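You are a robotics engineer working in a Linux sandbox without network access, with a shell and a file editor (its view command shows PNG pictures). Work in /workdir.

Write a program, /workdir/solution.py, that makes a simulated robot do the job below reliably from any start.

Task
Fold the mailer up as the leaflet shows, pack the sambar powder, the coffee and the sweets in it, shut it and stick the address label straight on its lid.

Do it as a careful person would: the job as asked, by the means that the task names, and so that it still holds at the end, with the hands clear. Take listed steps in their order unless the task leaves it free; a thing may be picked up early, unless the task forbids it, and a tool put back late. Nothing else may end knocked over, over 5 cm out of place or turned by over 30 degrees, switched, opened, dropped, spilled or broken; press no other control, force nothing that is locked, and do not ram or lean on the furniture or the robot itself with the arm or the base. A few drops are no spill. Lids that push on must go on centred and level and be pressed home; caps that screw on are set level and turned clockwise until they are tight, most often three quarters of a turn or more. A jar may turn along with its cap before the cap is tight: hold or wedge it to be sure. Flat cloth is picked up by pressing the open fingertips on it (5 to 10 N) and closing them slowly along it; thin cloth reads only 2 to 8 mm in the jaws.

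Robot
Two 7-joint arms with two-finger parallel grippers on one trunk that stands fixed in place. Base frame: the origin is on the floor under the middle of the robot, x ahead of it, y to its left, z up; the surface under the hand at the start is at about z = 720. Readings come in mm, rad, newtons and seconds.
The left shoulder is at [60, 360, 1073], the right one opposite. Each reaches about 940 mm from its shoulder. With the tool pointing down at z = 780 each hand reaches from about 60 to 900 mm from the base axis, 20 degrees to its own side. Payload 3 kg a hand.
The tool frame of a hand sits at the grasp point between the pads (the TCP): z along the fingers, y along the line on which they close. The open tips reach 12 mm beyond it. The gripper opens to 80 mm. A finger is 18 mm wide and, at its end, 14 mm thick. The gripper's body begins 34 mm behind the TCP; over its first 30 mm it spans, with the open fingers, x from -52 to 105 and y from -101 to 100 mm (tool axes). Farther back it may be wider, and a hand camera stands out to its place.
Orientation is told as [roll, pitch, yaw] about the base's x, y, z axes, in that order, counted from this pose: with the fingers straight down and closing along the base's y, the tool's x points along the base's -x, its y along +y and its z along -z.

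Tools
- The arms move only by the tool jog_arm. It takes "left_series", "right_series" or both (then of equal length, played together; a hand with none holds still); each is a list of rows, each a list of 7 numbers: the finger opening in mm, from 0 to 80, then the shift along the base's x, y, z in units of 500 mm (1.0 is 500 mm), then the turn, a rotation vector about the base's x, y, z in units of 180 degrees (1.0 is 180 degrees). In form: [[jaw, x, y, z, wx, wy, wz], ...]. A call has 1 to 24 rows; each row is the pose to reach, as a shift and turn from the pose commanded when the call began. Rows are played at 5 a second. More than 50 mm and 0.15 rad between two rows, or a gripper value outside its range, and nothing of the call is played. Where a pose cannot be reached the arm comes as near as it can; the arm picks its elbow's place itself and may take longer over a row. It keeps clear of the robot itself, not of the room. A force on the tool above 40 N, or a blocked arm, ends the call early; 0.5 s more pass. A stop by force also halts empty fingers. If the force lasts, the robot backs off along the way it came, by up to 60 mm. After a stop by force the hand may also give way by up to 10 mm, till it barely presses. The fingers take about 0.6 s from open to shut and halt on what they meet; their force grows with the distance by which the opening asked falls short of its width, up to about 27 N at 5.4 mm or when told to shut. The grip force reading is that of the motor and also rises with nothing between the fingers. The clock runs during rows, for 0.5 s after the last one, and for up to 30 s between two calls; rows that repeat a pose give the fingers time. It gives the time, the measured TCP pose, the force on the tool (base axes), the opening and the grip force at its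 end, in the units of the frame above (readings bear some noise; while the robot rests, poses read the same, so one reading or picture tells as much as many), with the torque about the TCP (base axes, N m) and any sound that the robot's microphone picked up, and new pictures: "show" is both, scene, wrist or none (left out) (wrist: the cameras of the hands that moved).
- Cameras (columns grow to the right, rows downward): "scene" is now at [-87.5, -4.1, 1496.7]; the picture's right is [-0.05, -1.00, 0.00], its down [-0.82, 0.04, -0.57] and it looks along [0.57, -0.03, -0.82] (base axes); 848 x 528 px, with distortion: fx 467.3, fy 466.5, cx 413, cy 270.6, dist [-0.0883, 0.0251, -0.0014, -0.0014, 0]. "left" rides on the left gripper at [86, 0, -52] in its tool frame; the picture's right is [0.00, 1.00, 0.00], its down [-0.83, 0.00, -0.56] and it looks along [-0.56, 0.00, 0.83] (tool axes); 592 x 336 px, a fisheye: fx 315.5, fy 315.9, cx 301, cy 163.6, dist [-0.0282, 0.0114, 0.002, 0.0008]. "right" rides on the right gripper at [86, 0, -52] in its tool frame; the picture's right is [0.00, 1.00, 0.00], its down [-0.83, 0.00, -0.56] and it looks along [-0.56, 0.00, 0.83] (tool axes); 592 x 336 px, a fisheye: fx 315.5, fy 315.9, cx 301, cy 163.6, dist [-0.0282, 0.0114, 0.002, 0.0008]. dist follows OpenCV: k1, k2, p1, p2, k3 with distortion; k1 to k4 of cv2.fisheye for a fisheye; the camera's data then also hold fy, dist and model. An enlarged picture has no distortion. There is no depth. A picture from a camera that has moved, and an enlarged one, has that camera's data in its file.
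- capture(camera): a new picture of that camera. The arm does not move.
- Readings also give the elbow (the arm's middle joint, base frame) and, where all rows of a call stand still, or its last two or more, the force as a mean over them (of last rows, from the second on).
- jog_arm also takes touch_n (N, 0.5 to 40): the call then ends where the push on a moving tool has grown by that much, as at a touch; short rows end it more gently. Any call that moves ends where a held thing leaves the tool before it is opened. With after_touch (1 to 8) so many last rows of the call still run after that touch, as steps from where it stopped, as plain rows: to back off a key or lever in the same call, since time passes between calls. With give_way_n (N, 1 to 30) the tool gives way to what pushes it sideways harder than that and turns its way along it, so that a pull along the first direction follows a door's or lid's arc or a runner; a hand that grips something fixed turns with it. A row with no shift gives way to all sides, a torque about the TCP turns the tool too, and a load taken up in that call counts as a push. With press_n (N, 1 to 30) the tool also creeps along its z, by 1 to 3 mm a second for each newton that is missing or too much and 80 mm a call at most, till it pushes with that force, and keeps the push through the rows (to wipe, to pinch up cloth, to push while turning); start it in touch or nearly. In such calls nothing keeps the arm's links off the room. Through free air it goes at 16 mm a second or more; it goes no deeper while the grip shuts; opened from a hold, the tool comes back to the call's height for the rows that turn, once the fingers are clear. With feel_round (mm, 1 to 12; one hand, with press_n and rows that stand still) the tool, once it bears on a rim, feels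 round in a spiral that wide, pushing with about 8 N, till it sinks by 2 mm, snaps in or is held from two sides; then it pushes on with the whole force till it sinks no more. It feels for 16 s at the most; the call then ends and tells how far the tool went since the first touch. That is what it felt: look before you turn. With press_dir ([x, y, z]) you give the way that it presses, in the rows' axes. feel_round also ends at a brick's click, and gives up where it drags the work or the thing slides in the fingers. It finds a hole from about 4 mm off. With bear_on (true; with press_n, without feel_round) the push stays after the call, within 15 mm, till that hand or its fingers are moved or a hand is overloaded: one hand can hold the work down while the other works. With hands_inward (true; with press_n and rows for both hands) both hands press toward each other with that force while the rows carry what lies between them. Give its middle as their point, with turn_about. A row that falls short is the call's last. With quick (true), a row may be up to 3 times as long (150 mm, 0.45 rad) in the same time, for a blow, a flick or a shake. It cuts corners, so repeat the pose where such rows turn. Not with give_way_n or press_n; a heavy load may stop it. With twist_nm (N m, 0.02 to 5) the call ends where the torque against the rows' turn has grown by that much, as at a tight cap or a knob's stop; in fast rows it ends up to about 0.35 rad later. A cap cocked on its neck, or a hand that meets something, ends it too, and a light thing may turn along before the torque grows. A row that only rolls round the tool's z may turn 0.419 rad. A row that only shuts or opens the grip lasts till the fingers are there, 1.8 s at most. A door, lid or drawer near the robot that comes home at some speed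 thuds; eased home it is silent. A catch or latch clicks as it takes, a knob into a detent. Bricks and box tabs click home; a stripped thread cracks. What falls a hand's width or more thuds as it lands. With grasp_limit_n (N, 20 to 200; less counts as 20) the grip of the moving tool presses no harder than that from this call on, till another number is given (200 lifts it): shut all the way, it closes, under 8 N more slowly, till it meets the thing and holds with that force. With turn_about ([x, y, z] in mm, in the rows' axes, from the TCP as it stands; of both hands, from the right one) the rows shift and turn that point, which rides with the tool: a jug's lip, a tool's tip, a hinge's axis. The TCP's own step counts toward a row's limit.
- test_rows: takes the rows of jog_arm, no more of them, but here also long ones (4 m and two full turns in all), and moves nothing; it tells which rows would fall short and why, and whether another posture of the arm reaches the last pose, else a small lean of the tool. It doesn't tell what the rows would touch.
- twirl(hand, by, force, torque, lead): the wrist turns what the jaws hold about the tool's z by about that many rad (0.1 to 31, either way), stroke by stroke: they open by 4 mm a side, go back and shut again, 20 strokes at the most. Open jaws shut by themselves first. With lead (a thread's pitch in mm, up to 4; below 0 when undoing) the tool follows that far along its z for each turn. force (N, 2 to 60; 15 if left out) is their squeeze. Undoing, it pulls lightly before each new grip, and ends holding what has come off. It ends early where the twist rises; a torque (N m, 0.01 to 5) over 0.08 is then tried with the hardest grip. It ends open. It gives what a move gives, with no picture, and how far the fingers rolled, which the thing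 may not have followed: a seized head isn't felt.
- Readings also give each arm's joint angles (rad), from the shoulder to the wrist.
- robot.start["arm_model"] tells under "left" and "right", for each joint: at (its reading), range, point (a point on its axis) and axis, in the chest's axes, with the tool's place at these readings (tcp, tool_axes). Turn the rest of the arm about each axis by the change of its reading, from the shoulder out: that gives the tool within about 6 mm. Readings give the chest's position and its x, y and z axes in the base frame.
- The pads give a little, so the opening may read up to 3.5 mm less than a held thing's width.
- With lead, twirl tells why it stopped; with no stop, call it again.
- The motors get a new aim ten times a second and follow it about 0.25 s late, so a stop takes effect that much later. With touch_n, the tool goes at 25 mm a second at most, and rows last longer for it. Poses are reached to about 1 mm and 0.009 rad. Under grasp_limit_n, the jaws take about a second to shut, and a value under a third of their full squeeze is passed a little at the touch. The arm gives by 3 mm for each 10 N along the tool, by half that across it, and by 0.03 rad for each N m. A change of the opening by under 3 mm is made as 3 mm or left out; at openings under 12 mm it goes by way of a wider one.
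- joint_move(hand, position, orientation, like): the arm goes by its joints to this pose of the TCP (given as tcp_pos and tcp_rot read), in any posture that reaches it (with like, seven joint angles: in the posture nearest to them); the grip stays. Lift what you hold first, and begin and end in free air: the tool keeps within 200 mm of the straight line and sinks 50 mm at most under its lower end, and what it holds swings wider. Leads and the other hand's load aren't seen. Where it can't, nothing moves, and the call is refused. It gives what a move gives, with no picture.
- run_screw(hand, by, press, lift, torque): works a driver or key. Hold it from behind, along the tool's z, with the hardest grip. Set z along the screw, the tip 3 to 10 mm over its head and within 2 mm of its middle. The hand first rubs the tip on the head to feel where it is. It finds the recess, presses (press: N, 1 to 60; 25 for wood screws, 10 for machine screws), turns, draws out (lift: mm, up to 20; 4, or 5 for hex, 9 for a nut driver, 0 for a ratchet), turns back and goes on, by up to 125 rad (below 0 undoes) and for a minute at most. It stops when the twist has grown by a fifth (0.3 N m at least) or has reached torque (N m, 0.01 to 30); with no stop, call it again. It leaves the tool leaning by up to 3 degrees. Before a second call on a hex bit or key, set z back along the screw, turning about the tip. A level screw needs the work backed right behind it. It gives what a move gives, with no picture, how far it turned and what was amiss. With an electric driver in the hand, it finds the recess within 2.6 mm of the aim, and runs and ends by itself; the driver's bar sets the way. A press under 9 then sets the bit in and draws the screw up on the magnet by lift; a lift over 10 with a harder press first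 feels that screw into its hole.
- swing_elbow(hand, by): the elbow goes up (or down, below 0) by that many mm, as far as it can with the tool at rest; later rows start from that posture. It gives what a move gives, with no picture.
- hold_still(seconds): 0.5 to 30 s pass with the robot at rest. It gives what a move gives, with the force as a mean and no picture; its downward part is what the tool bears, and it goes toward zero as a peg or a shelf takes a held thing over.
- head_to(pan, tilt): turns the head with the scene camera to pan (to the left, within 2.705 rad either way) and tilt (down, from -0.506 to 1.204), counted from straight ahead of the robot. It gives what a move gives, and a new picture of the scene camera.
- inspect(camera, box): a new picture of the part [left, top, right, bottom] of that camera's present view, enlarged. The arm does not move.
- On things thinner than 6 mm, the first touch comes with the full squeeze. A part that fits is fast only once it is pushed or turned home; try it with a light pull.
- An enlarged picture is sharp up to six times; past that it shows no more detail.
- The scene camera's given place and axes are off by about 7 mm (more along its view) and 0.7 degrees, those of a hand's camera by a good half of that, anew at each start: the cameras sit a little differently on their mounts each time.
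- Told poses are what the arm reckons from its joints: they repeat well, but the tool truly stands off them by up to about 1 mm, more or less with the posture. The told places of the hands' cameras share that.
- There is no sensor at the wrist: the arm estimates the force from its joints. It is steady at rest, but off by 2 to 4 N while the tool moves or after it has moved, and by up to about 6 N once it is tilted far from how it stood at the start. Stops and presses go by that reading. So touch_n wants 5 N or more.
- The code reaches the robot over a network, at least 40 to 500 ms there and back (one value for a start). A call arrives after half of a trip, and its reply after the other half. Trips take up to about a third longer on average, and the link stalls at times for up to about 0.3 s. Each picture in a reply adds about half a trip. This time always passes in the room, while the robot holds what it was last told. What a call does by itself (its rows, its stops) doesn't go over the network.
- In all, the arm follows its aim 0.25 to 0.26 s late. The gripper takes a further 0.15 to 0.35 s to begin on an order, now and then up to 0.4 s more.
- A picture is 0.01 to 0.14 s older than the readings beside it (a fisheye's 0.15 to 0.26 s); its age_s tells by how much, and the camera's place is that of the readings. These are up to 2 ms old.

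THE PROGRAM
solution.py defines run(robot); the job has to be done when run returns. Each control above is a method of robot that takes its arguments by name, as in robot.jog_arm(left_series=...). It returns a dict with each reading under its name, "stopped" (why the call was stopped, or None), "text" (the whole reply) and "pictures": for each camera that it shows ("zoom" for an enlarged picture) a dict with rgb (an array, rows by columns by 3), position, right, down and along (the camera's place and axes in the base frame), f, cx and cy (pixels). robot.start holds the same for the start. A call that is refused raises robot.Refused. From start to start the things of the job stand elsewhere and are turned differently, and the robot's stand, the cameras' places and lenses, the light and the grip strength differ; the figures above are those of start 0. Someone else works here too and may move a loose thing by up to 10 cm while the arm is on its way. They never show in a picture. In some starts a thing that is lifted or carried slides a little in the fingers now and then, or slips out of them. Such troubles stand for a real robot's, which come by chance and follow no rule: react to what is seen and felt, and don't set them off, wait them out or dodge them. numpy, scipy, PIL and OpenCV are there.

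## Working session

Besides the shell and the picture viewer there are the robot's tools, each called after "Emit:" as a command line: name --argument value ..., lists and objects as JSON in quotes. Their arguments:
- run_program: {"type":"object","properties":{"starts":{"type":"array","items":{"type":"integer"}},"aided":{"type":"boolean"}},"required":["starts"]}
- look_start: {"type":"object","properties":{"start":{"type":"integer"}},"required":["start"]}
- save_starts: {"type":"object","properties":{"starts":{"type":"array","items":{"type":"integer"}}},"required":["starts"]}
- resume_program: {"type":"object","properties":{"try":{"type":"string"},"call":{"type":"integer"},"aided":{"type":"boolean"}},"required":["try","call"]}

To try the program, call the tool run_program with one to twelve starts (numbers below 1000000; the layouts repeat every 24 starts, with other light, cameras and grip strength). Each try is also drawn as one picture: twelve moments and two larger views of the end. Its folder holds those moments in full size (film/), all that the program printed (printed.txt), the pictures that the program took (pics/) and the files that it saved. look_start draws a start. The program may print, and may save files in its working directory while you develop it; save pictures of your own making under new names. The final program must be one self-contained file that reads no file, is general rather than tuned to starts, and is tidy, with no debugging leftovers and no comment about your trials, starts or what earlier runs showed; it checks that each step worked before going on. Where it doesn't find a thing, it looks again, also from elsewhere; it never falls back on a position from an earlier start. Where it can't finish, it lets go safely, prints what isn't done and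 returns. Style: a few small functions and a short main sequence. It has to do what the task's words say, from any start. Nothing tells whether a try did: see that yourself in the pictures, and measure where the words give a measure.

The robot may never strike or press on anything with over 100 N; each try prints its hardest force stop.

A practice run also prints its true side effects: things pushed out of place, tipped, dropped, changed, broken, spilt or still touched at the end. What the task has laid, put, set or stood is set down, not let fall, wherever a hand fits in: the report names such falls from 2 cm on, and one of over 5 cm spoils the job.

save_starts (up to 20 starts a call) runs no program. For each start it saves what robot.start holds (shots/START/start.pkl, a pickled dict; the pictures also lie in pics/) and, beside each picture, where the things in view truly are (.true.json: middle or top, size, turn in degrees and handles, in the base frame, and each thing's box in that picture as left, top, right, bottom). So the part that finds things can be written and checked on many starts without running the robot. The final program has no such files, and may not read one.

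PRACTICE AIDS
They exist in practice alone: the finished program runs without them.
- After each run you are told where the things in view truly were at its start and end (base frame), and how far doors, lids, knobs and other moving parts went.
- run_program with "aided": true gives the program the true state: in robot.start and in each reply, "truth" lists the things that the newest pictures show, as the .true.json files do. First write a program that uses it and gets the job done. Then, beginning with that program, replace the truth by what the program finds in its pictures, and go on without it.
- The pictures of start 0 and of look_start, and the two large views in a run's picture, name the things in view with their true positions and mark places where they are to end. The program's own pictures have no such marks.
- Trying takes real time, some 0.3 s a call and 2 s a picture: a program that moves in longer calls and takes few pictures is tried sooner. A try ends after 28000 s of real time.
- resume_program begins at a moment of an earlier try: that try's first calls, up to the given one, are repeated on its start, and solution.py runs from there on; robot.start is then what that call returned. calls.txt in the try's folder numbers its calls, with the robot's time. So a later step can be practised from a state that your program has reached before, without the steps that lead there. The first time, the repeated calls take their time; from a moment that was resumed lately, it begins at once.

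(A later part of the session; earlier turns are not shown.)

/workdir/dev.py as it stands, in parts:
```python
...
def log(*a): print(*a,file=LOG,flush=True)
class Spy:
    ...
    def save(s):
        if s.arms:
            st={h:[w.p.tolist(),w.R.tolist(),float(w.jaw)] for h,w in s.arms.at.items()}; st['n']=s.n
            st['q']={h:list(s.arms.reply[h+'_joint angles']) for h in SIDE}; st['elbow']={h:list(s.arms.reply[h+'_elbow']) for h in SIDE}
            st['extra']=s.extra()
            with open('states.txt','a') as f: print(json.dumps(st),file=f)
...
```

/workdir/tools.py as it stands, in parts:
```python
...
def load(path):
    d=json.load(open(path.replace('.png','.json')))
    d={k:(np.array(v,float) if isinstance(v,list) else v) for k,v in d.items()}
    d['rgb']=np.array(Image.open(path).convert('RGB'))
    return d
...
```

```bash
cd /workdir && cat tools.py; echo ------; cat m1.py; echo -----; cat m2.py; echo -----; cat m3.py; echo -----; cat fake.py; echo ----; cat lg; echo ---; cat mv.py
```

```text
import numpy as np, json, cv2, glob, os
from PIL import Image
def load(path):
    d=json.load(open(path.replace('.png','.json')))
    d={k:(np.array(v,float) if isinstance(v,list) else v) for k,v in d.items()}
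    d['rgb']=np.array(Image.open(path).convert('RGB'))
    return d
def project(pic,P):
    P=np.asarray(P,float)-pic['position']
    x,y,z=P@pic['right'],P@pic['down'],P@pic['along']
    z=np.maximum(z,1e-6)
    x,y=x/z,y/z
    m=pic.get('model')
    if m=='fisheye':
        r=np.hypot(x,y)+1e-12; t=np.arctan(r); k=pic['dist']
        s=t*(1+k[0]*t**2+k[1]*t**4+k[2]*t**6+k[3]*t**8)/r
        x,y=x*s,y*s
    elif m is not None and 'dist' in pic:
        k1,k2,p1,p2,k3=pic['dist']; r2=x*x+y*y; s=1+k1*r2+k2*r2**2+k3*r2**3
        x,y=x*s+2*p1*x*y+p2*(r2+2*x*x), y*s+p1*(r2+2*y*y)+2*p2*x*y
    return np.stack([pic['f']*x+pic['cx'],pic.get('fy',pic['f'])*y+pic['cy']],-1)
def ortho(pic,o,yaw,ur,vr,z,s=2):
    u=np.arange(ur[0],ur[1],1/s); v=np.arange(vr[1],vr[0],-1/s)
    U,V=np.meshgrid(u,v); c,sn=np.cos(yaw),np.sin(yaw)
    P=np.stack([o[0]+c*U-sn*V,o[1]+sn*U+c*V,np.full_like(U,z)],-1)
    q=project(pic,P).astype(np.float32)
    return cv2.remap(pic['rgb'],q[...,0],q[...,1],cv2.INTER_CUBIC)
def grid(img,ur,vr,s,step=20):
    img=img.copy(); ov=img.copy()
    for u in range(int(np.ceil(ur[0]/step))*step,int(ur[1]),step):
        x=int((u-ur[0])*s); cv2.line(ov,(x,0),(x,img.shape[0]),(0,255,255),1); cv2.putText(img,str(u),(x+1,10),0,0.35,(255,255,0),1); cv2.putText(ov,str(u),(x+1,10),0,0.35,(255,255,0),1)
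    for v in range(int(np.ceil(vr[0]/step))*step,int(vr[1]),step):
        y=int((vr[1]-v)*s); cv2.line(ov,(0,y),(img.shape[1],y),(0,255,255),1); cv2.putText(img,str(v),(0,y-1),0,0.35,(255,255,0),1); cv2.putText(ov,str(v),(0,y-1),0,0.35,(255,255,0),1)
    return cv2.addWeighted(img,0.75,ov,0.25,0)
def lastrun():
    return sorted(glob.glob('/workdir/runs/*'),key=os.path.getmtime)[-1]
def montage(paths,out,cols=2,w=None):
    ims=[Image.open(p).convert('RGB') for p in paths]
    from PIL import ImageDraw
    if w: ims=[i.resize((w,int(i.height*w/i.width)),Image.LANCZOS) for i in ims]
    W=max(i.width for i in ims);H=max(i.height for i in ims)
    rows=(len(ims)+cols-1)//cols
    m=Image.new('RGB',(W*cols,H*rows))
    for k,i in enumerate(ims):
        ImageDraw.Draw(i).text((3,3),os.path.basename(paths[k])[:-4],fill=(255,255,0))
        m.paste(i,((k%cols)*W,(k//cols)*H))
    m.save(out)
------
def main(arms,eyes,M):
    home=Frame(450,0,-90)
    arms.move_both({h:[hover(home.of(h),330,0,260)] for h in SIDE})
    M=eyes.mailer(M,'start')
    goal=Frame(470,M.pose[1],-100)
    drag(arms,M,goal); M=eyes.mailer(goal,'dragged')
    fold_front(arms,eyes,M); M=eyes.mailer(M,'FRONT')
    fold_back(arms,eyes,M); M=eyes.mailer(M,'BACK')
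-----
def main(arms,eyes,M):
    r=arms.robot
    r.capture(camera='right'); t=r.truth['address label']
    A=Frame(*t['centre'][:2],t['yaw'])
    arms.move('left',[M.way((-150,0,150),attitude(-90,-15),80)])
    peel_label(arms,eyes,A)
    stick_label(arms,eyes,Frame(*M.world((20,2,0))[:2],M.pose[2])); eyes.peek(M,'end',half=40,cams=['left'])
-----
def main(arms,eyes,M):
    r=arms.robot
    home=Frame(470,M.pose[1]*0.6,-90)
    arms.move_both({h:[home.of(h).way((280,0,260),attitude(40),80)] for h in SIDE})
    arms.unwind('right',arms.at['right'])
    log(arms.reply['t'],arms.reply['left_elbow'],arms.reply['right_elbow'],arms.reply['left_joint angles'],arms.reply['right_joint angles'])
    for c in('scene','left','right'): r.capture(camera=c)
    eyes.peek(M,'zoom',v=60,half=110)
    N=Frame(*M.world((0,50,0))[:2],-90)
    for p,R in(((190,-40,170),attitude(80)),((150,-10,130),attitude(-10)),((130,40,120),attitude(115))):
        arms.move_both({h:[N.of(h).way(p,R,80)]*3 for h in SIDE})
        for c in SIDE: r.capture(camera=c)
        log(arms.reply['t'],arms.reply['left_elbow'],arms.reply['right_elbow'])
-----
"""dry run of solution.py: checks row limits, sums time"""
import pickle,json,sys,os,numpy as np
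os.makedirs('/tmp/fake',exist_ok=True); os.chdir('/tmp/fake')
G={}; exec(open('/workdir/solution.py').read(),G)
from scipy.spatial.transform import Rotation
class R:
    class Refused(Exception): pass
    def __init__(s):
        s.start=pickle.load(open('/workdir/shots/5/start.pkl','rb')); s.start['truth']=json.load(open('/workdir/shots/5/pics/000_scene.true.json'))['things']; s.r=dict(s.start); s.r['text']='a click'[:0]; s.t=0
    def out(s): s.r=dict(s.r); s.r['t']=s.t; return s.r
    def jog_arm(s,**kw):
        n=0
        for h in('left','right'):
            if h+'_series' in kw:
                A=np.array([[0]*7]+kw[h+'_series']); n=len(A)-1; assert n<=24
                assert np.linalg.norm(np.diff(A[:,1:4],axis=0),axis=1).max()*500<=50
                Q=Rotation.from_rotvec(A[:,4:]*np.pi); assert (Q[1:]*Q[:-1].inv()).magnitude().max()<=0.15
                s.r[h+'_finger_gap']=max(2.7,A[-1,0])
        s.t+=n*0.2+0.7; return s.out()
    def hold_still(s,seconds): s.t+=seconds; return s.out()
    def capture(s,**kw): s.t+=0.2; return s.out()
    inspect=joint_move=head_to=swing_elbow=capture
r=R(); G['run'](r); print('time',round(r.t)); print(open('log.txt').read()[-200:])
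----
#!/bin/bash
n=${1:-$(ls /workdir/runs | tail -1 | cut -c1-3)}
for d in /workdir/runs/$n*; do echo "== $(basename $d)"; cat $d/log.txt; grep -A8 Traceback $d/printed.txt; done
---
import sys
from tools import *
import argparse
a=argparse.ArgumentParser(); a.add_argument('sel',nargs='*'); a.add_argument('-r'); a.add_argument('-c',type=int,default=3); a.add_argument('-w',type=int,default=560); a.add_argument('-o',default='v/a.png'); a.add_argument('-f',action='store_true')
a.add_argument('-n',type=int); a=a.parse_args()
r=glob.glob('/workdir/runs/'+a.r+'*')[0] if a.r else lastrun()
P=sorted(glob.glob(r+('/film/*.png' if a.f else '/pics/*.png')))
if not a.f: P=[p for p in P if not os.path.basename(p).startswith('000')]
if a.n: P=P[-a.n:]
if a.sel:
    Q=[]
    for s in a.sel:
        if ':' in s:
            lo,hi=[int(x) if x else None for x in s.split(':')]; Q+=P[lo:hi]
        else: Q+=[p for p in P if s in os.path.basename(p)]
    P=Q
print(r,[os.path.basename(p) for p in P]); montage(P,a.o,min(a.c,len(P)),a.w)
```

```bash
cd /workdir && cat chk.py; echo -----; cat foot.py; ls runs | tail -30; ls runs/068_start0 runs/068_start0/pics
```

```text
"""offline clearance + arm checks"""
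exec(open('/workdir/p0_core.py').read()); exec(open('/workdir/p1_model.py').read())
import pickle
_S={}
for n,(par,pt,ax,ol) in PANELS.items():
    ol=np.array(ol,float); P=[]
    for a,b in zip(ol,np.roll(ol,-1,0)): P+=list(np.linspace(a,b,int(np.linalg.norm(b-a)/1.5)+2))
    lo,hi=ol.min(0),ol.max(0)
    P+=[(u,v) for u in np.arange(lo[0],hi[0],3) for v in np.arange(lo[1],hi[1],3) if cv2.pointPolygonTest(ol.astype(np.float32),(float(u),float(v)),False)>0]
    _S[n]=np.c_[np.array(P),np.full(len(P),1.5)]
def sbox(q,lo,hi):
    d=np.maximum(np.array(lo)-q,q-np.array(hi)); return np.linalg.norm(np.maximum(d,0),axis=1)+np.minimum(d.max(1),0)
BOX={'palm':[((-21,-101,-60),(21,101,-34)),((-31,-101,-100),(31,101,-60))],'block':[((-52,-16,-82),(-28,16,-45))],'cam':[((75,-16,-85),(108,16,-50)),((25,-7,-85),(75,7,-58))]}
def sdf(q,j):
    o={k:np.min([sbox(q,*b) for b in B],0) for k,B in BOX.items()}
    for nm,s in(('fout',-1),('fin',1)):
        y=s*q[:,1]-j/2; d=np.c_[np.abs(q[:,0])-9,np.maximum(-y,(y-13.5-0.31*(12.4-q[:,2]))*0.955),np.maximum(q[:,2]-12.4,-34-q[:,2])]
        o[nm]=np.linalg.norm(np.maximum(d,0),axis=1)+np.minimum(d.max(1),0)
    d=np.c_[np.hypot(q[:,0],q[:,1])-np.where(q[:,2]<-150,55,44),np.maximum(q[:,2]+100,-290-q[:,2])]
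    o['wrist']=np.linalg.norm(np.maximum(d,0),axis=1)+np.minimum(d.max(1),0)
    return o
def hand_pts(j):
    P=[(x,y,z) for B in BOX.values() for lo,hi in B for x in(lo[0],hi[0]) for y in(lo[1],hi[1]) for z in(lo[2],hi[2])]
    return np.array(P,float)
F0=Frame(0,0,0)
def clear(w,folds,T=None,lim=10,F=F0,label=''):
    """w: world waypoint in frame F; T: extra (R,t) on the mailer"""
    po=panel_poses(folds); out=[]
    for n in PANELS:
        R,t=po[n]; P=_S[n]@R.T+t
        if T: P=P@T[0].T+T[1]
        q=(F.world(P)-w.p)@w.R
        for k,d in sdf(q,w.jaw).items():
            if d.min()-1.5<lim: out.append((d.min()-1.5,k,n))
    H=F.local(hand_pts(w.jaw)@w.R.T+w.p); low=H[H[:,2]<80]
    print(label,f'zmin {H[:,2].min():.0f} umax(z<80) {low[:,0].max() if len(low) else 0:.0f} |',', '.join(f'{k}-{n.replace("right ","R").replace("left ","L")} {d:.0f}' for d,k,n in sorted(out)))
AM=pickle.load(open('/workdir/shots/5/start.pkl','rb'))['arm_model']
def fk(hand,q):
    m=AM[hand]; R=np.eye(3); t=np.zeros(3); A=[];P=[]
    for i in range(7):
        a=R@np.array(m['axis'][i]); p=R@np.array(m['point'][i])+t; A.append(a); P.append(p)
        Q=Rotation.from_rotvec(a*(q[i]-m['at'][i])).as_matrix(); R=Q@R; t=Q@(t-p)+p
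    tcp=R@np.array(m['tcp'])+t; A=np.array(A); P=np.array(P)
    return tcp+[0,0,1073],R@np.array(m['tool_axes']).T,np.vstack([np.cross(A,tcp-P).T/300,A.T]),P+[0,0,1073]
def ik(hand,w,q,n=30):
    rg=np.array(AM[hand]['range']); q=np.array(q,float)
    for i in range(n):
        p,R,J,_=fk(hand,q); e=np.r_[(w.p-p)/300,Rotation.from_matrix(w.R@R.T).as_rotvec()]
        if np.linalg.norm(e)<1e-3: break
        q=np.clip(q+J.T@np.linalg.solve(J@J.T+0.002*np.eye(6),e*min(1,0.2/np.linalg.norm(e))),rg[:,0],rg[:,1])
    return q,np.linalg.norm(e)*300
def kids(name):
    out=[name]
    for n,v in PANELS.items():
        if v[0] in out: out.append(n)
    return out
def settle(w,folds,name,hi,lo,T=None):
    for a in np.arange(hi,lo,-0.5):
        f=dict(folds); f[name]=a; po=panel_poses(f)
        P=np.vstack([_S[n]@po[n][0].T+po[n][1] for n in kids(name)])
        if T: P=P@T[0].T+T[1]
        if min(d.min() for d in sdf((F0.world(P)-w.p)@w.R,w.jaw).values())<1.5: break
    return f,a
def cloud(folds):
    po=panel_poses(folds); return {n:F0.world(_S[n][::2]@po[n][0].T+po[n][1]) for n in PANELS}
def margin(w,C,push):
    """least clearance, not counting the pushing finger on its panel (which must not pierce it)"""
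    A=np.vstack([P for n,P in C.items() if n!=push[1]]); q=(A-w.p)@w.R; q=q[np.abs(q[:,1])<130]
    m=min(d.min() for d in sdf(q,w.jaw).values())-1.5
    D=sdf((C[push[1]]-w.p)@w.R,w.jaw); pen=D.pop(push[0]).min()-1.5
    m=min(m,min(d.min() for k,d in D.items() if k[0]!='f')-1.5,F0.local(hand_pts(0)@w.R.T+w.p)[:,2].min()-10)
    return m,pen
-----
from chk import *
for f in('p3_steps.py','p4_pack.py','p5_label.py'): exec(open(f).read())
M=Frame(470,0,-90)
HP=[np.stack(np.meshgrid(*[np.linspace(a,b,int((b-a)/12)+2) for a,b in zip(lo,hi)]),-1).reshape(-1,3) for B in BOX.values() for lo,hi in B]
HP+=[np.array([(r*np.cos(a),r*np.sin(a),z) for z in range(-100,-291,-15) for r in[55 if z<-150 else 44] for a in np.linspace(0,6.28,20)]),np.array([(0,y,z) for y in(-50,0,50) for z in(12,-20)])]
HP=np.vstack(HP)
class A(Arms):
    def __init__(s): s.at={h:hover(M.of(h)) for h in SIDE}; s.P=[]; s.heard='click'
    def gap(s,h): return 2.7
    def wait(s,t): pass
    def play(s,rows,o):
        for h,W in rows.items():
            s.P+=[M.local(HP@w.R.T+w.p) for w in W]; s.at[h]=W[-1]
        return 24
class E:
    def peek(s,*a,**k): pass
    def mailer(s,*a,**k): return M
e=E(); ims=[]
for name,fn in [('drag+front',lambda a:(drag(a,M,M),fold_front(a,e,M))),('back',lambda a:(raise_back(a,e,M),crease_back(a,e,M))),('ears',lambda a:(hold_front(a,M,'left'),fold_back_ear(a,e,M,'right'),fold_front_ear(a,e,M,'right'))),('side',lambda a:(hold_front(a,M,'left'),raise_side(a,e,M,'right'),roll_side(a,e,M,'right'))),('shut',lambda a:(fold_wing(a,e,M,'right'),crease_tuck(a,e,M),shut_lid(a,e,M))),('label',lambda a:stick_label(a,e,M))]:
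    a=A(); fn(a); P=np.vstack(a.P); im=np.full((450,450,3),255,np.uint8)
    for z,c in((260,(230,230,230)),(90,(150,200,255)),(36,(255,120,120))):
        q=P[P[:,2]<z]; q=np.clip(np.c_[225+q[:,0]/2,270-q[:,1]/2].astype(int),1,447)
        for dx in(-1,0,1):
            for dy in(-1,0,1): im[q[:,1]+dy,q[:,0]+dx]=c
    for k in range(-400,501,100):
        cv2.line(im,(225+k//2,0),(225+k//2,449),(120,120,120),1); cv2.line(im,(0,270-k//2),(449,270-k//2),(120,120,120),1)
        cv2.putText(im,str(k),(226+k//2,445),0,0.35,(0,0,0)); cv2.putText(im,str(k),(0,268-k//2),0,0.35,(0,0,0))
    for v in PANELS.values(): cv2.polylines(im,[np.array([(225+u/2,270-w/2) for u,w in v[3]],np.int32)],True,(0,0,0))
    cv2.putText(im,name,(40,15),0,0.6,(0,0,0)); ims.append(im)
cv2.imwrite('v/b.png',np.vstack([np.hstack(ims[:3]),np.hstack(ims[3:])])[...,::-1])
045_start1
045_start11
045_start2
045_start6
046_start5
047_start5
048_start5
049_start5
050_start5
051_start5
052_start5
053_start5
054_start5
055_start5
056_start5
057_start5
058_start5
059_start5
060_start5
061_start5
062_start5
063_start5
064_start5
065_start5
066_start5
067_start5
068_start0
068_start2
068_start3
068_start9
runs/068_start0:
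calls.txt
film
film.png
log.txt
pics
printed.txt
solution.py
states.txt
truth.txt

runs/068_start0/pics:
000_left.json
000_left.png
000_right.json
000_right.png
000_scene.json
000_scene.png
004_scene.json
004_scene.png
005_left.json
005_left.png
006_right.json
006_right.png
007_zoom.json
007_zoom.png
009_right.json
009_right.png
010_left.json
010_left.png
013_right.json
013_right.png
014_left.json
014_left.png
017_right.json
017_right.png
018_left.json
018_left.png
```

View /workdir/start0/pics/000_scene.png

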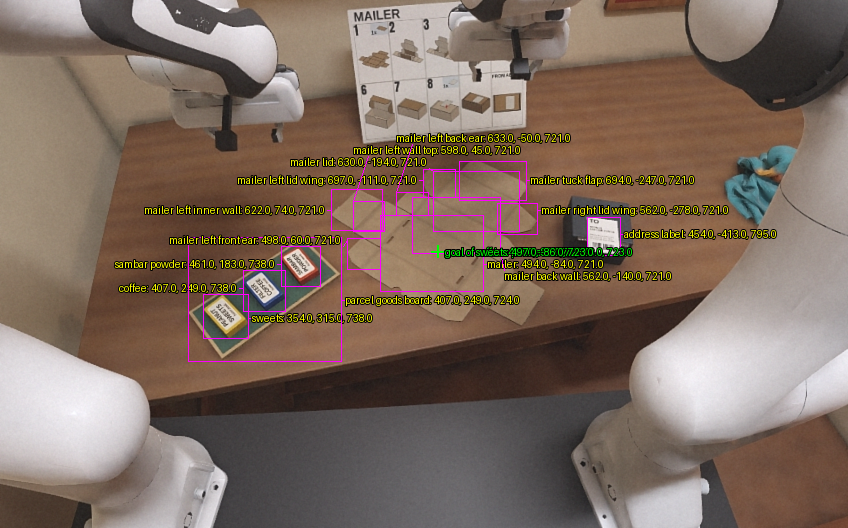

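```bash
cd /workdir && python3 mv.py -r 068_start0 -w 480 -c 4 | tail -1 | cut -c1-100; cat runs/068_start0/pics/005_left.json; cat runs/068_start0/pics/007_zoom.json; cat runs/068_start0/pics/004_scene.json; cat t3.py | head -40; cat t4.py | head -40; python3 -c "
import pickle
s=pickle.load(open('shots/0/start.pkl','rb'))
print(s.keys()); print({k:(type(v).__name__) for k,v in s['pictures']['left'].items()})"
```

```text
/workdir/runs/068_start0 ['004_scene.png', '005_left.png', '006_right.png', '007_zoom.png', '009_rig
{"position": [405.3, 285.6, 1044.7], "right": [0.6414, 0.7672, -0.0045], "down": [0.6368, -0.5293, 0.5607], "along": [0.4277, -0.3625, -0.828], "f": 315.5, "cx": 301.0, "cy": 163.6, "fy": 315.9, "dist": [-0.0282, 0.0114, 0.002, 0.0008], "model": "fisheye", "age_s": 0.187}{"position": [-87.5, -4.1, 1496.7], "right": [-0.0532, -0.9986, 0.0], "down": [-0.82, 0.0437, -0.5707], "along": [0.5699, -0.0303, -0.8212], "f": 1088.3, "cx": 325.4, "cy": 380.0, "age_s": 0.035}{"position": [-87.5, -4.1, 1496.7], "right": [-0.0532, -0.9986, 0.0], "down": [-0.82, 0.0437, -0.5707], "along": [0.5699, -0.0303, -0.8212], "f": 467.3, "cx": 413.0, "cy": 270.6, "fy": 466.5, "dist": [-0.0883, 0.0251, -0.0014, -0.0014, 0], "model": "radial", "age_s": 0.039}from chk import *
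exec(open('p3_steps.py').read()); exec(open('p4_pack.py').read())
BOXF={k:90 for k in PANELS if k.split()[-1] in('front','back','ear','outer','top','inner')}
F=M=F0
W={**BOXF,'right wing':93.5,'left wing':93.5}
def at(fold, shut, u=56, jaw=0, step=BRISK):
        return M.way(on_tuck(shut, fold, 31) + u * X, rot(X, fold + shut) @ attitude(-90, 80), jaw, step)
def cage(shut, fold, jaw=None, step=BRISK):
        rear, front = on_lid(shut, 46, -1.5), on_tuck(shut, 111, 42, 1.5)
        lean = np.degrees(np.arctan2(front[2] - rear[2], rear[1] - front[1]))
        jaw = jaw or np.linalg.norm(front - rear)
        return M.way(on_tuck(shut, fold, 42, 1.5), attitude(90, 0, lean), jaw, step, (0, jaw / 2, TIP))
if __name__=='__main__':
  for k in [(0,1,56,50),(68,9),(36,2,56,25)]: clear(at(*k),{**W,'tuck':k[0],'lid':k[1]},label=str(k),lim=8)
  for k in [(2,25,80),(2,35,80),(3,50,80),(4,70,80),(6,90,80),(8,111,80),(8,111),(30,111),(54,111),(64,111)]: clear(cage(*k),{**W,'tuck':max(34,k[1]),'lid':k[0]},label=str(k),lim=8)
from chk import *
print(np.round(AM['right']['range'],2).tolist()); print(np.round(AM['right']['point']).tolist(), AM['right']['at'])
L=[(454,-413,-104),(531,-443,-75),(490,-301,-78),(338,-176,-120),(429,-438,-84),(505,-467,-46),(356,-292,-71),(337,-394,-111),(441,-204,-112),(410,-296,-67),(507,-375,-99),(451,-233,-107),(470,-90,-90),(470,90,-90)]
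rg=np.array(AM['right']['range']); rs=np.random.RandomState(0)
for l in L:
    A=Frame(*l); o=str(l)
    for psi in(-70,70):
        w=A.way((0,-27,86),rot(X,55)@attitude(-90*np.sign(psi),psi))
        best=None
        for k in range(25):
            q,e=ik('right',w,rs.uniform(rg[:,0],rg[:,1])*0.6+0.4*np.array([0,0.3,0,2.3,0,0.8,0]),60)
            P=fk('right',q)[3]
            m=np.minimum(q-rg[:,0],rg[:,1]-q).min()
            if e<1 and P[3,2]>1000 and P[3,1]<-250 and (best is None or m>best[0]): best=(m,q,P[3])
        o+=f"  {psi}: "+(f'{best[0]:.2f} {best[1].round(1)} {best[2].round()}' if best else 'none')
    print(o)
dict_keys(['stopped', 'text', 't', 'left_tcp_pos', 'left_tcp_rot', 'left_force', 'left_moment', 'left_finger_gap', 'left_finger_force', 'left_joint angles', 'left_elbow', 'right_tcp_pos', 'right_tcp_rot', 'right_force', 'right_moment', 'right_finger_gap', 'right_finger_force', 'right_joint angles', 'right_elbow', 'chest position', 'chest axes', 'head pan, tilt', 'pictures', 'arm_model'])
{'position': 'ndarray', 'right': 'ndarray', 'down': 'ndarray', 'along': 'ndarray', 'f': 'float', 'cx': 'float', 'cy': 'float', 'fy': 'float', 'dist': 'ndarray', 'model': 'str', 'age_s': 'float', 'rgb': 'ndarray'}
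```

View /workdir/v/a.png

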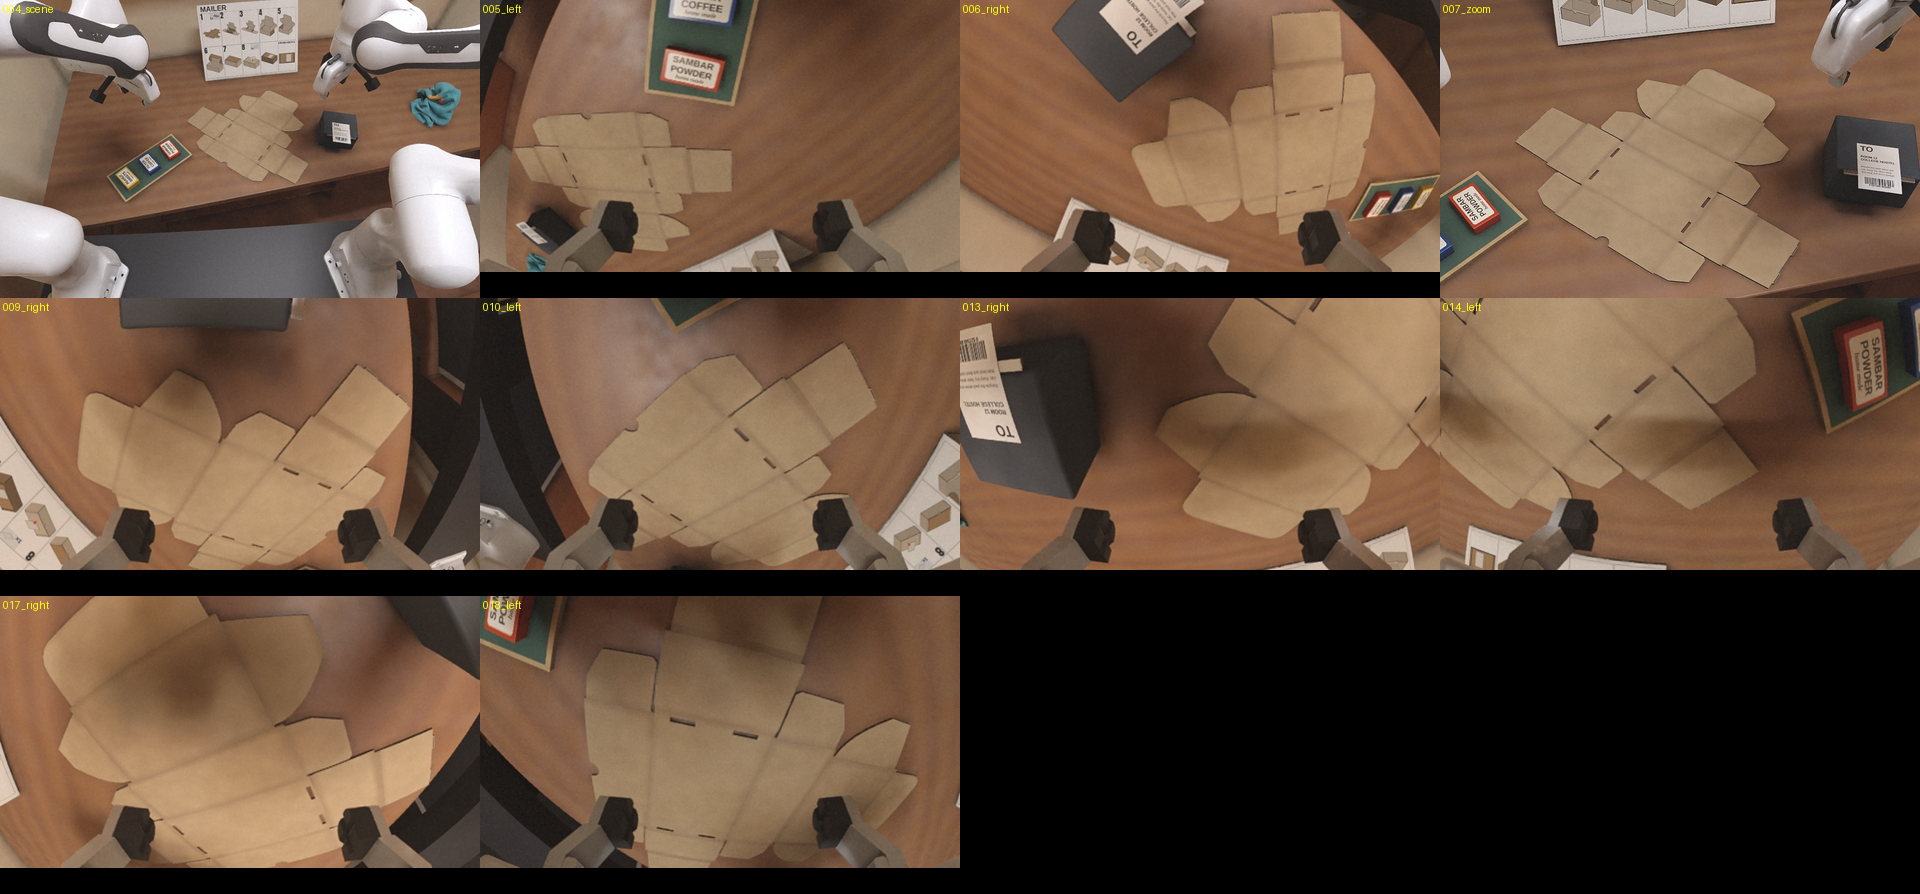

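```bash
cd /workdir && cat > q1.py <<'E'
from tools import *
import pickle
for n in range(12):
    T={t['name']:t for t in json.load(open(f'shots/{n}/pics/000_scene.true.json'))['things']}
    s=pickle.load(open(f'shots/{n}/start.pkl','rb'))
    print(n,T['mailer']['centre'],T['mailer']['yaw'],T['address label']['centre'],T['parcel goods board']['centre'],T['parcel goods board']['yaw'],np.round(s['pictures']['scene']['position']),s['head pan, tilt'],np.round(s['left_tcp_pos']),np.round(s['right_tcp_pos']),np.round(s['chest position']))
ims=[]
for p in ['runs/068_start0/pics/004_scene.png','runs/068_start2/pics/007_zoom.png','runs/068_start3/pics/005_left.png','runs/068_start9/pics/009_right.png']:
    d=load(p); L=np.log(cv2.GaussianBlur(d['rgb'].astype(np.float32),(0,0),1.0)+4)
    hue=2*L[...,1]-L[...,0]-L[...,2]; w=L[...,0]-L[...,2]
    g=lambda a,lo,hi:np.repeat(np.clip((a-lo)/(hi-lo)*255,0,255).astype(np.uint8)[...,None],3,2)
    ims.append(np.hstack([cv2.resize(i,(560,330)) for i in(d['rgb'],g(hue,-.2,.25),g(w,0,1.1))]))
Image.fromarray(np.vstack(ims)).save('v/a.png')
E
python3 q1.py | tail -14
```

```text
0 [494.0, -84.0, 721.0] -129.0 [454.0, -413.0, 795.0] [407.0, 249.0, 724.0] 39.0 [ -88.   -4. 1497.] [-0.052, 0.963] [552. 226. 990.] [ 663. -218. 1017.] [   0.    0. 1073.]
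1 [436.0, -112.0, 721.0] -79.0 [531.0, -443.0, 795.0] [566.0, 268.0, 724.0] -156.0 [ -85.   -4. 1500.] [-0.049, 0.925] [ 490.  166. 1057.] [ 633. -207. 1013.] [   0.    0. 1073.]
2 [481.0, 63.0, 721.0] -83.0 [490.0, -301.0, 795.0] [353.0, 446.0, 724.0] 8.0 [ -88.   13. 1497.] [0.169, 0.958] [ 387.  461. 1024.] [558.  27. 992.] [  -0.    0. 1073.]Traceback (most recent call last):
  File "/workdir/q1.py", line 6, in <module>
    print(n,T['mailer']['centre'],T['mailer']['yaw'],T['address label']['centre'],T['parcel goods board']['centre'],T['parcel goods board']['yaw'],np.round(s['pictures']['scene']['position']),s['head pan, tilt'],np.round(s['left_tcp_pos']),np.round(s['right_tcp_pos']),np.round(s['chest position']))
                                                                                  ~^^^^^^^^^^^^^^^^^^^^^^
KeyError: 'parcel goods board'
```

View /workdir/v/a.png

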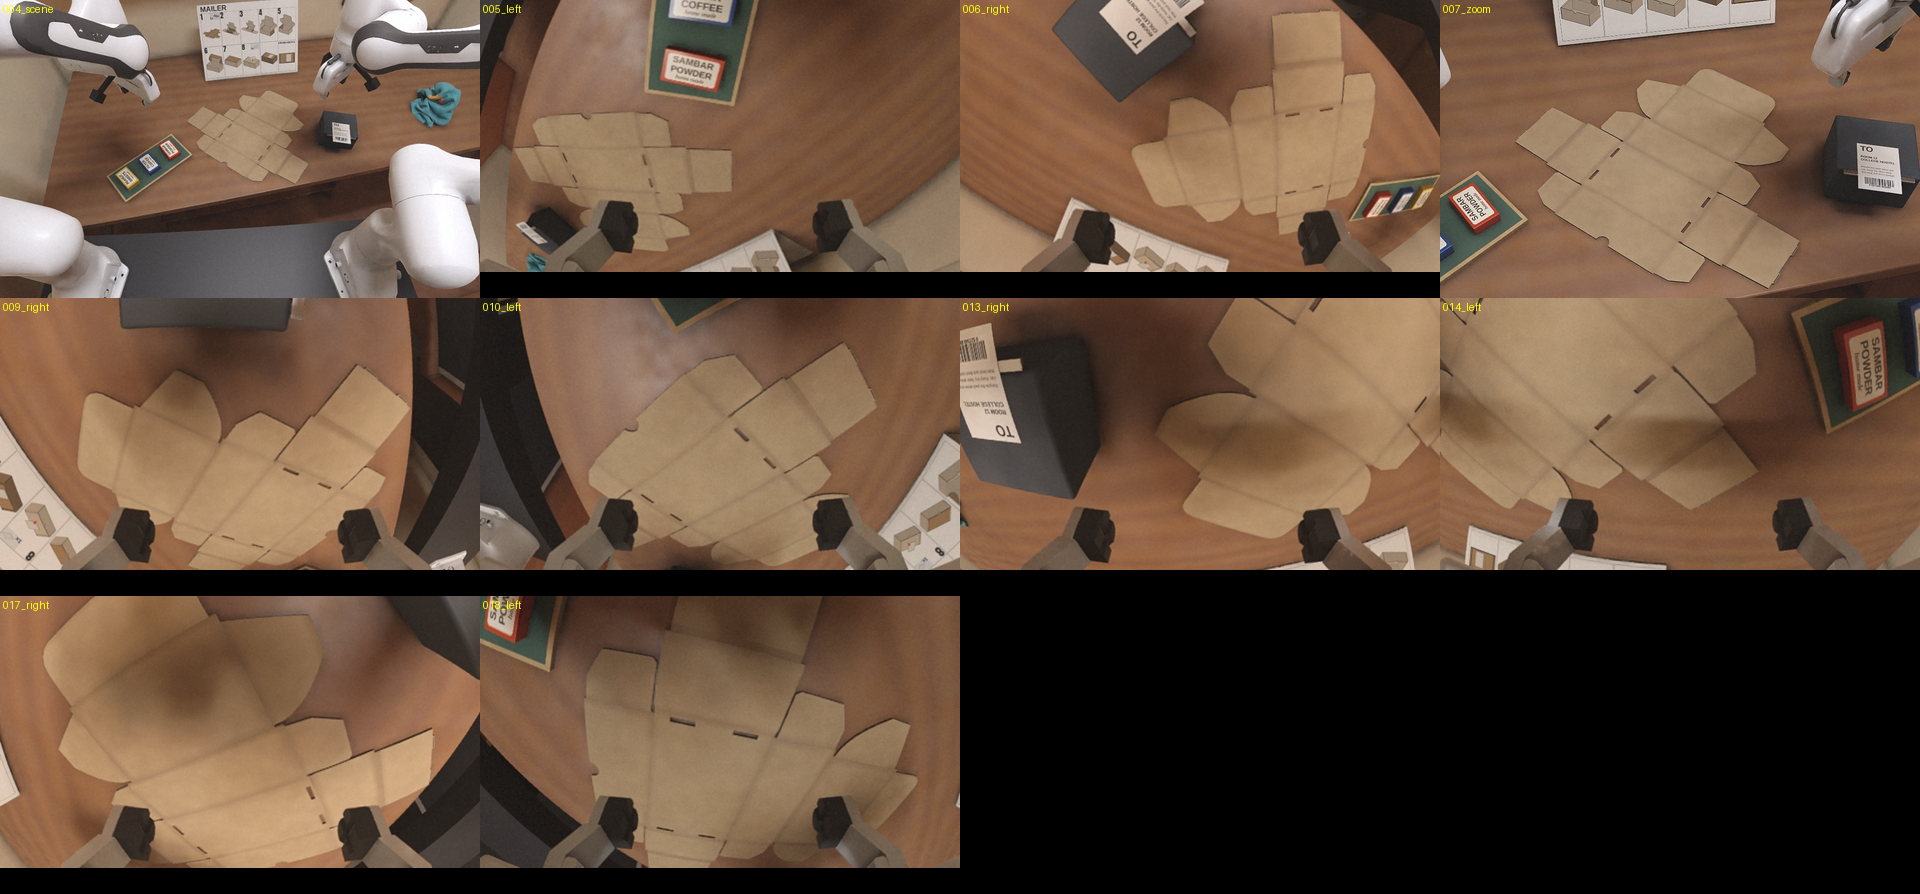

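```bash
cd /workdir && sed -i "s/,T\['address label'\]\['centre'\],T\['parcel goods board'\]\['centre'\],T\['parcel goods board'\]\['yaw'\]/,[(T[k]['centre'],T[k]['yaw']) for k in('address label','parcel goods board') if k in T]/; s/T={t\['name'\]:t for t in json.load(open(f'shots\/{n}\/pics\/000_scene.true.json'))\['things'\]}/T={t['name']:t for c in ('scene','left','right') for t in json.load(open(f'shots\/{n}\/pics\/000_{c}.true.json'))['things']}/" q1.py && python3 q1.py | tail -14 | sed 's/\.0//g'
```

```text
0 [494, -84, 721] -129 [([454, -413, 795], -104), ([407, 249, 724], 39)] [ -88.   -4. 1497.] [-052, 0.963] [552. 226. 990.] [ 663. -218. 1017.] [   0.    0. 1073.]
1 [436, -112, 721] -79 [([531, -443, 795], -75), ([566, 268, 724], -156)] [ -85.   -4. 1500.] [-049, 0.925] [ 490.  166. 1057.] [ 633. -207. 1013.] [   0.    0. 1073.]
2 [481, 63, 721] -83 [([490, -301, 795], -78), ([353, 446, 724], 8)] [ -88.   13. 1497.] [0.169, 0.958] [ 387.  461. 1024.] [558.  27. 992.] [  -0.    0. 1073.]
3 [375, 193, 721] -90 [([338, -176, 795], -120)] [ -91.   15. 1495.] [0.201, 0.988] [ 360.  539. 1066.] [518. 105. 978.] [   0.    0. 1073.]
4 [425, -131, 721] -53 [([429, -438, 795], -84), ([529, 286, 724], 37)] [ -87.   -6. 1498.] [-082, 0.949] [625. 306. 970.] [ 515. -238.  988.] [   0.   -0. 1073.]
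5 [489, -22, 721] -83 [([505, -467, 795], -46), ([558, 342, 724], -131)] [ -83.   -2. 1502.] [-03, 0.899] [442. 263. 967.] [ 668. -211. 1022.] [   0.    0. 1073.]
6 [501, 95, 721] -117 [([356, -292, 795], -71), ([573, 491, 724], -61)] [ -86.    7. 1498.] [084, 0.939] [ 408.  378. 1042.] [ 521.   34. 1061.] [  -0.    0. 1073.]
7 [389, -28, 721] -115 [([337, -394, 795], -111), ([406, 361, 724], 128)] [ -89.    4. 1495.] [049, 0.983] [ 401.  320. 1006.] [ 675. -178. 1038.] [   0.   -0. 1073.]
8 [456, 125, 721] -134 [([441, -204, 795], -112)] [ -86.   15. 1500.] [0.185, 0.915] [ 377.  535. 1045.] [528.   5. 991.] [   0.   -0. 1073.]
9 [430, 29, 721] -124 [([410, -296, 795], -67), ([407, 458, 724], -23)] [ -89.   14. 1496.] [0.188, 0.965] [448. 531. 971.] [ 644.  -42. 1050.] [  -0.    0. 1073.]
10 [479, 59, 721] -159 [([507, -375, 795], -99), ([480, 389, 724], -159)] [ -87.   11. 1498.] [0.136, 0.942] [ 441.  344. 1019.] [ 563.  -30. 1036.] [   0.    0. 1073.]
11 [465, 82, 721] -70 [([451, -233, 795], -107), ([496, 456, 724], 120)] [ -84.   10. 1502.] [0.122, 0.892] [ 374.  417. 1032.] [ 631.    3. 1023.] [  -0.   -0. 1073.]
```

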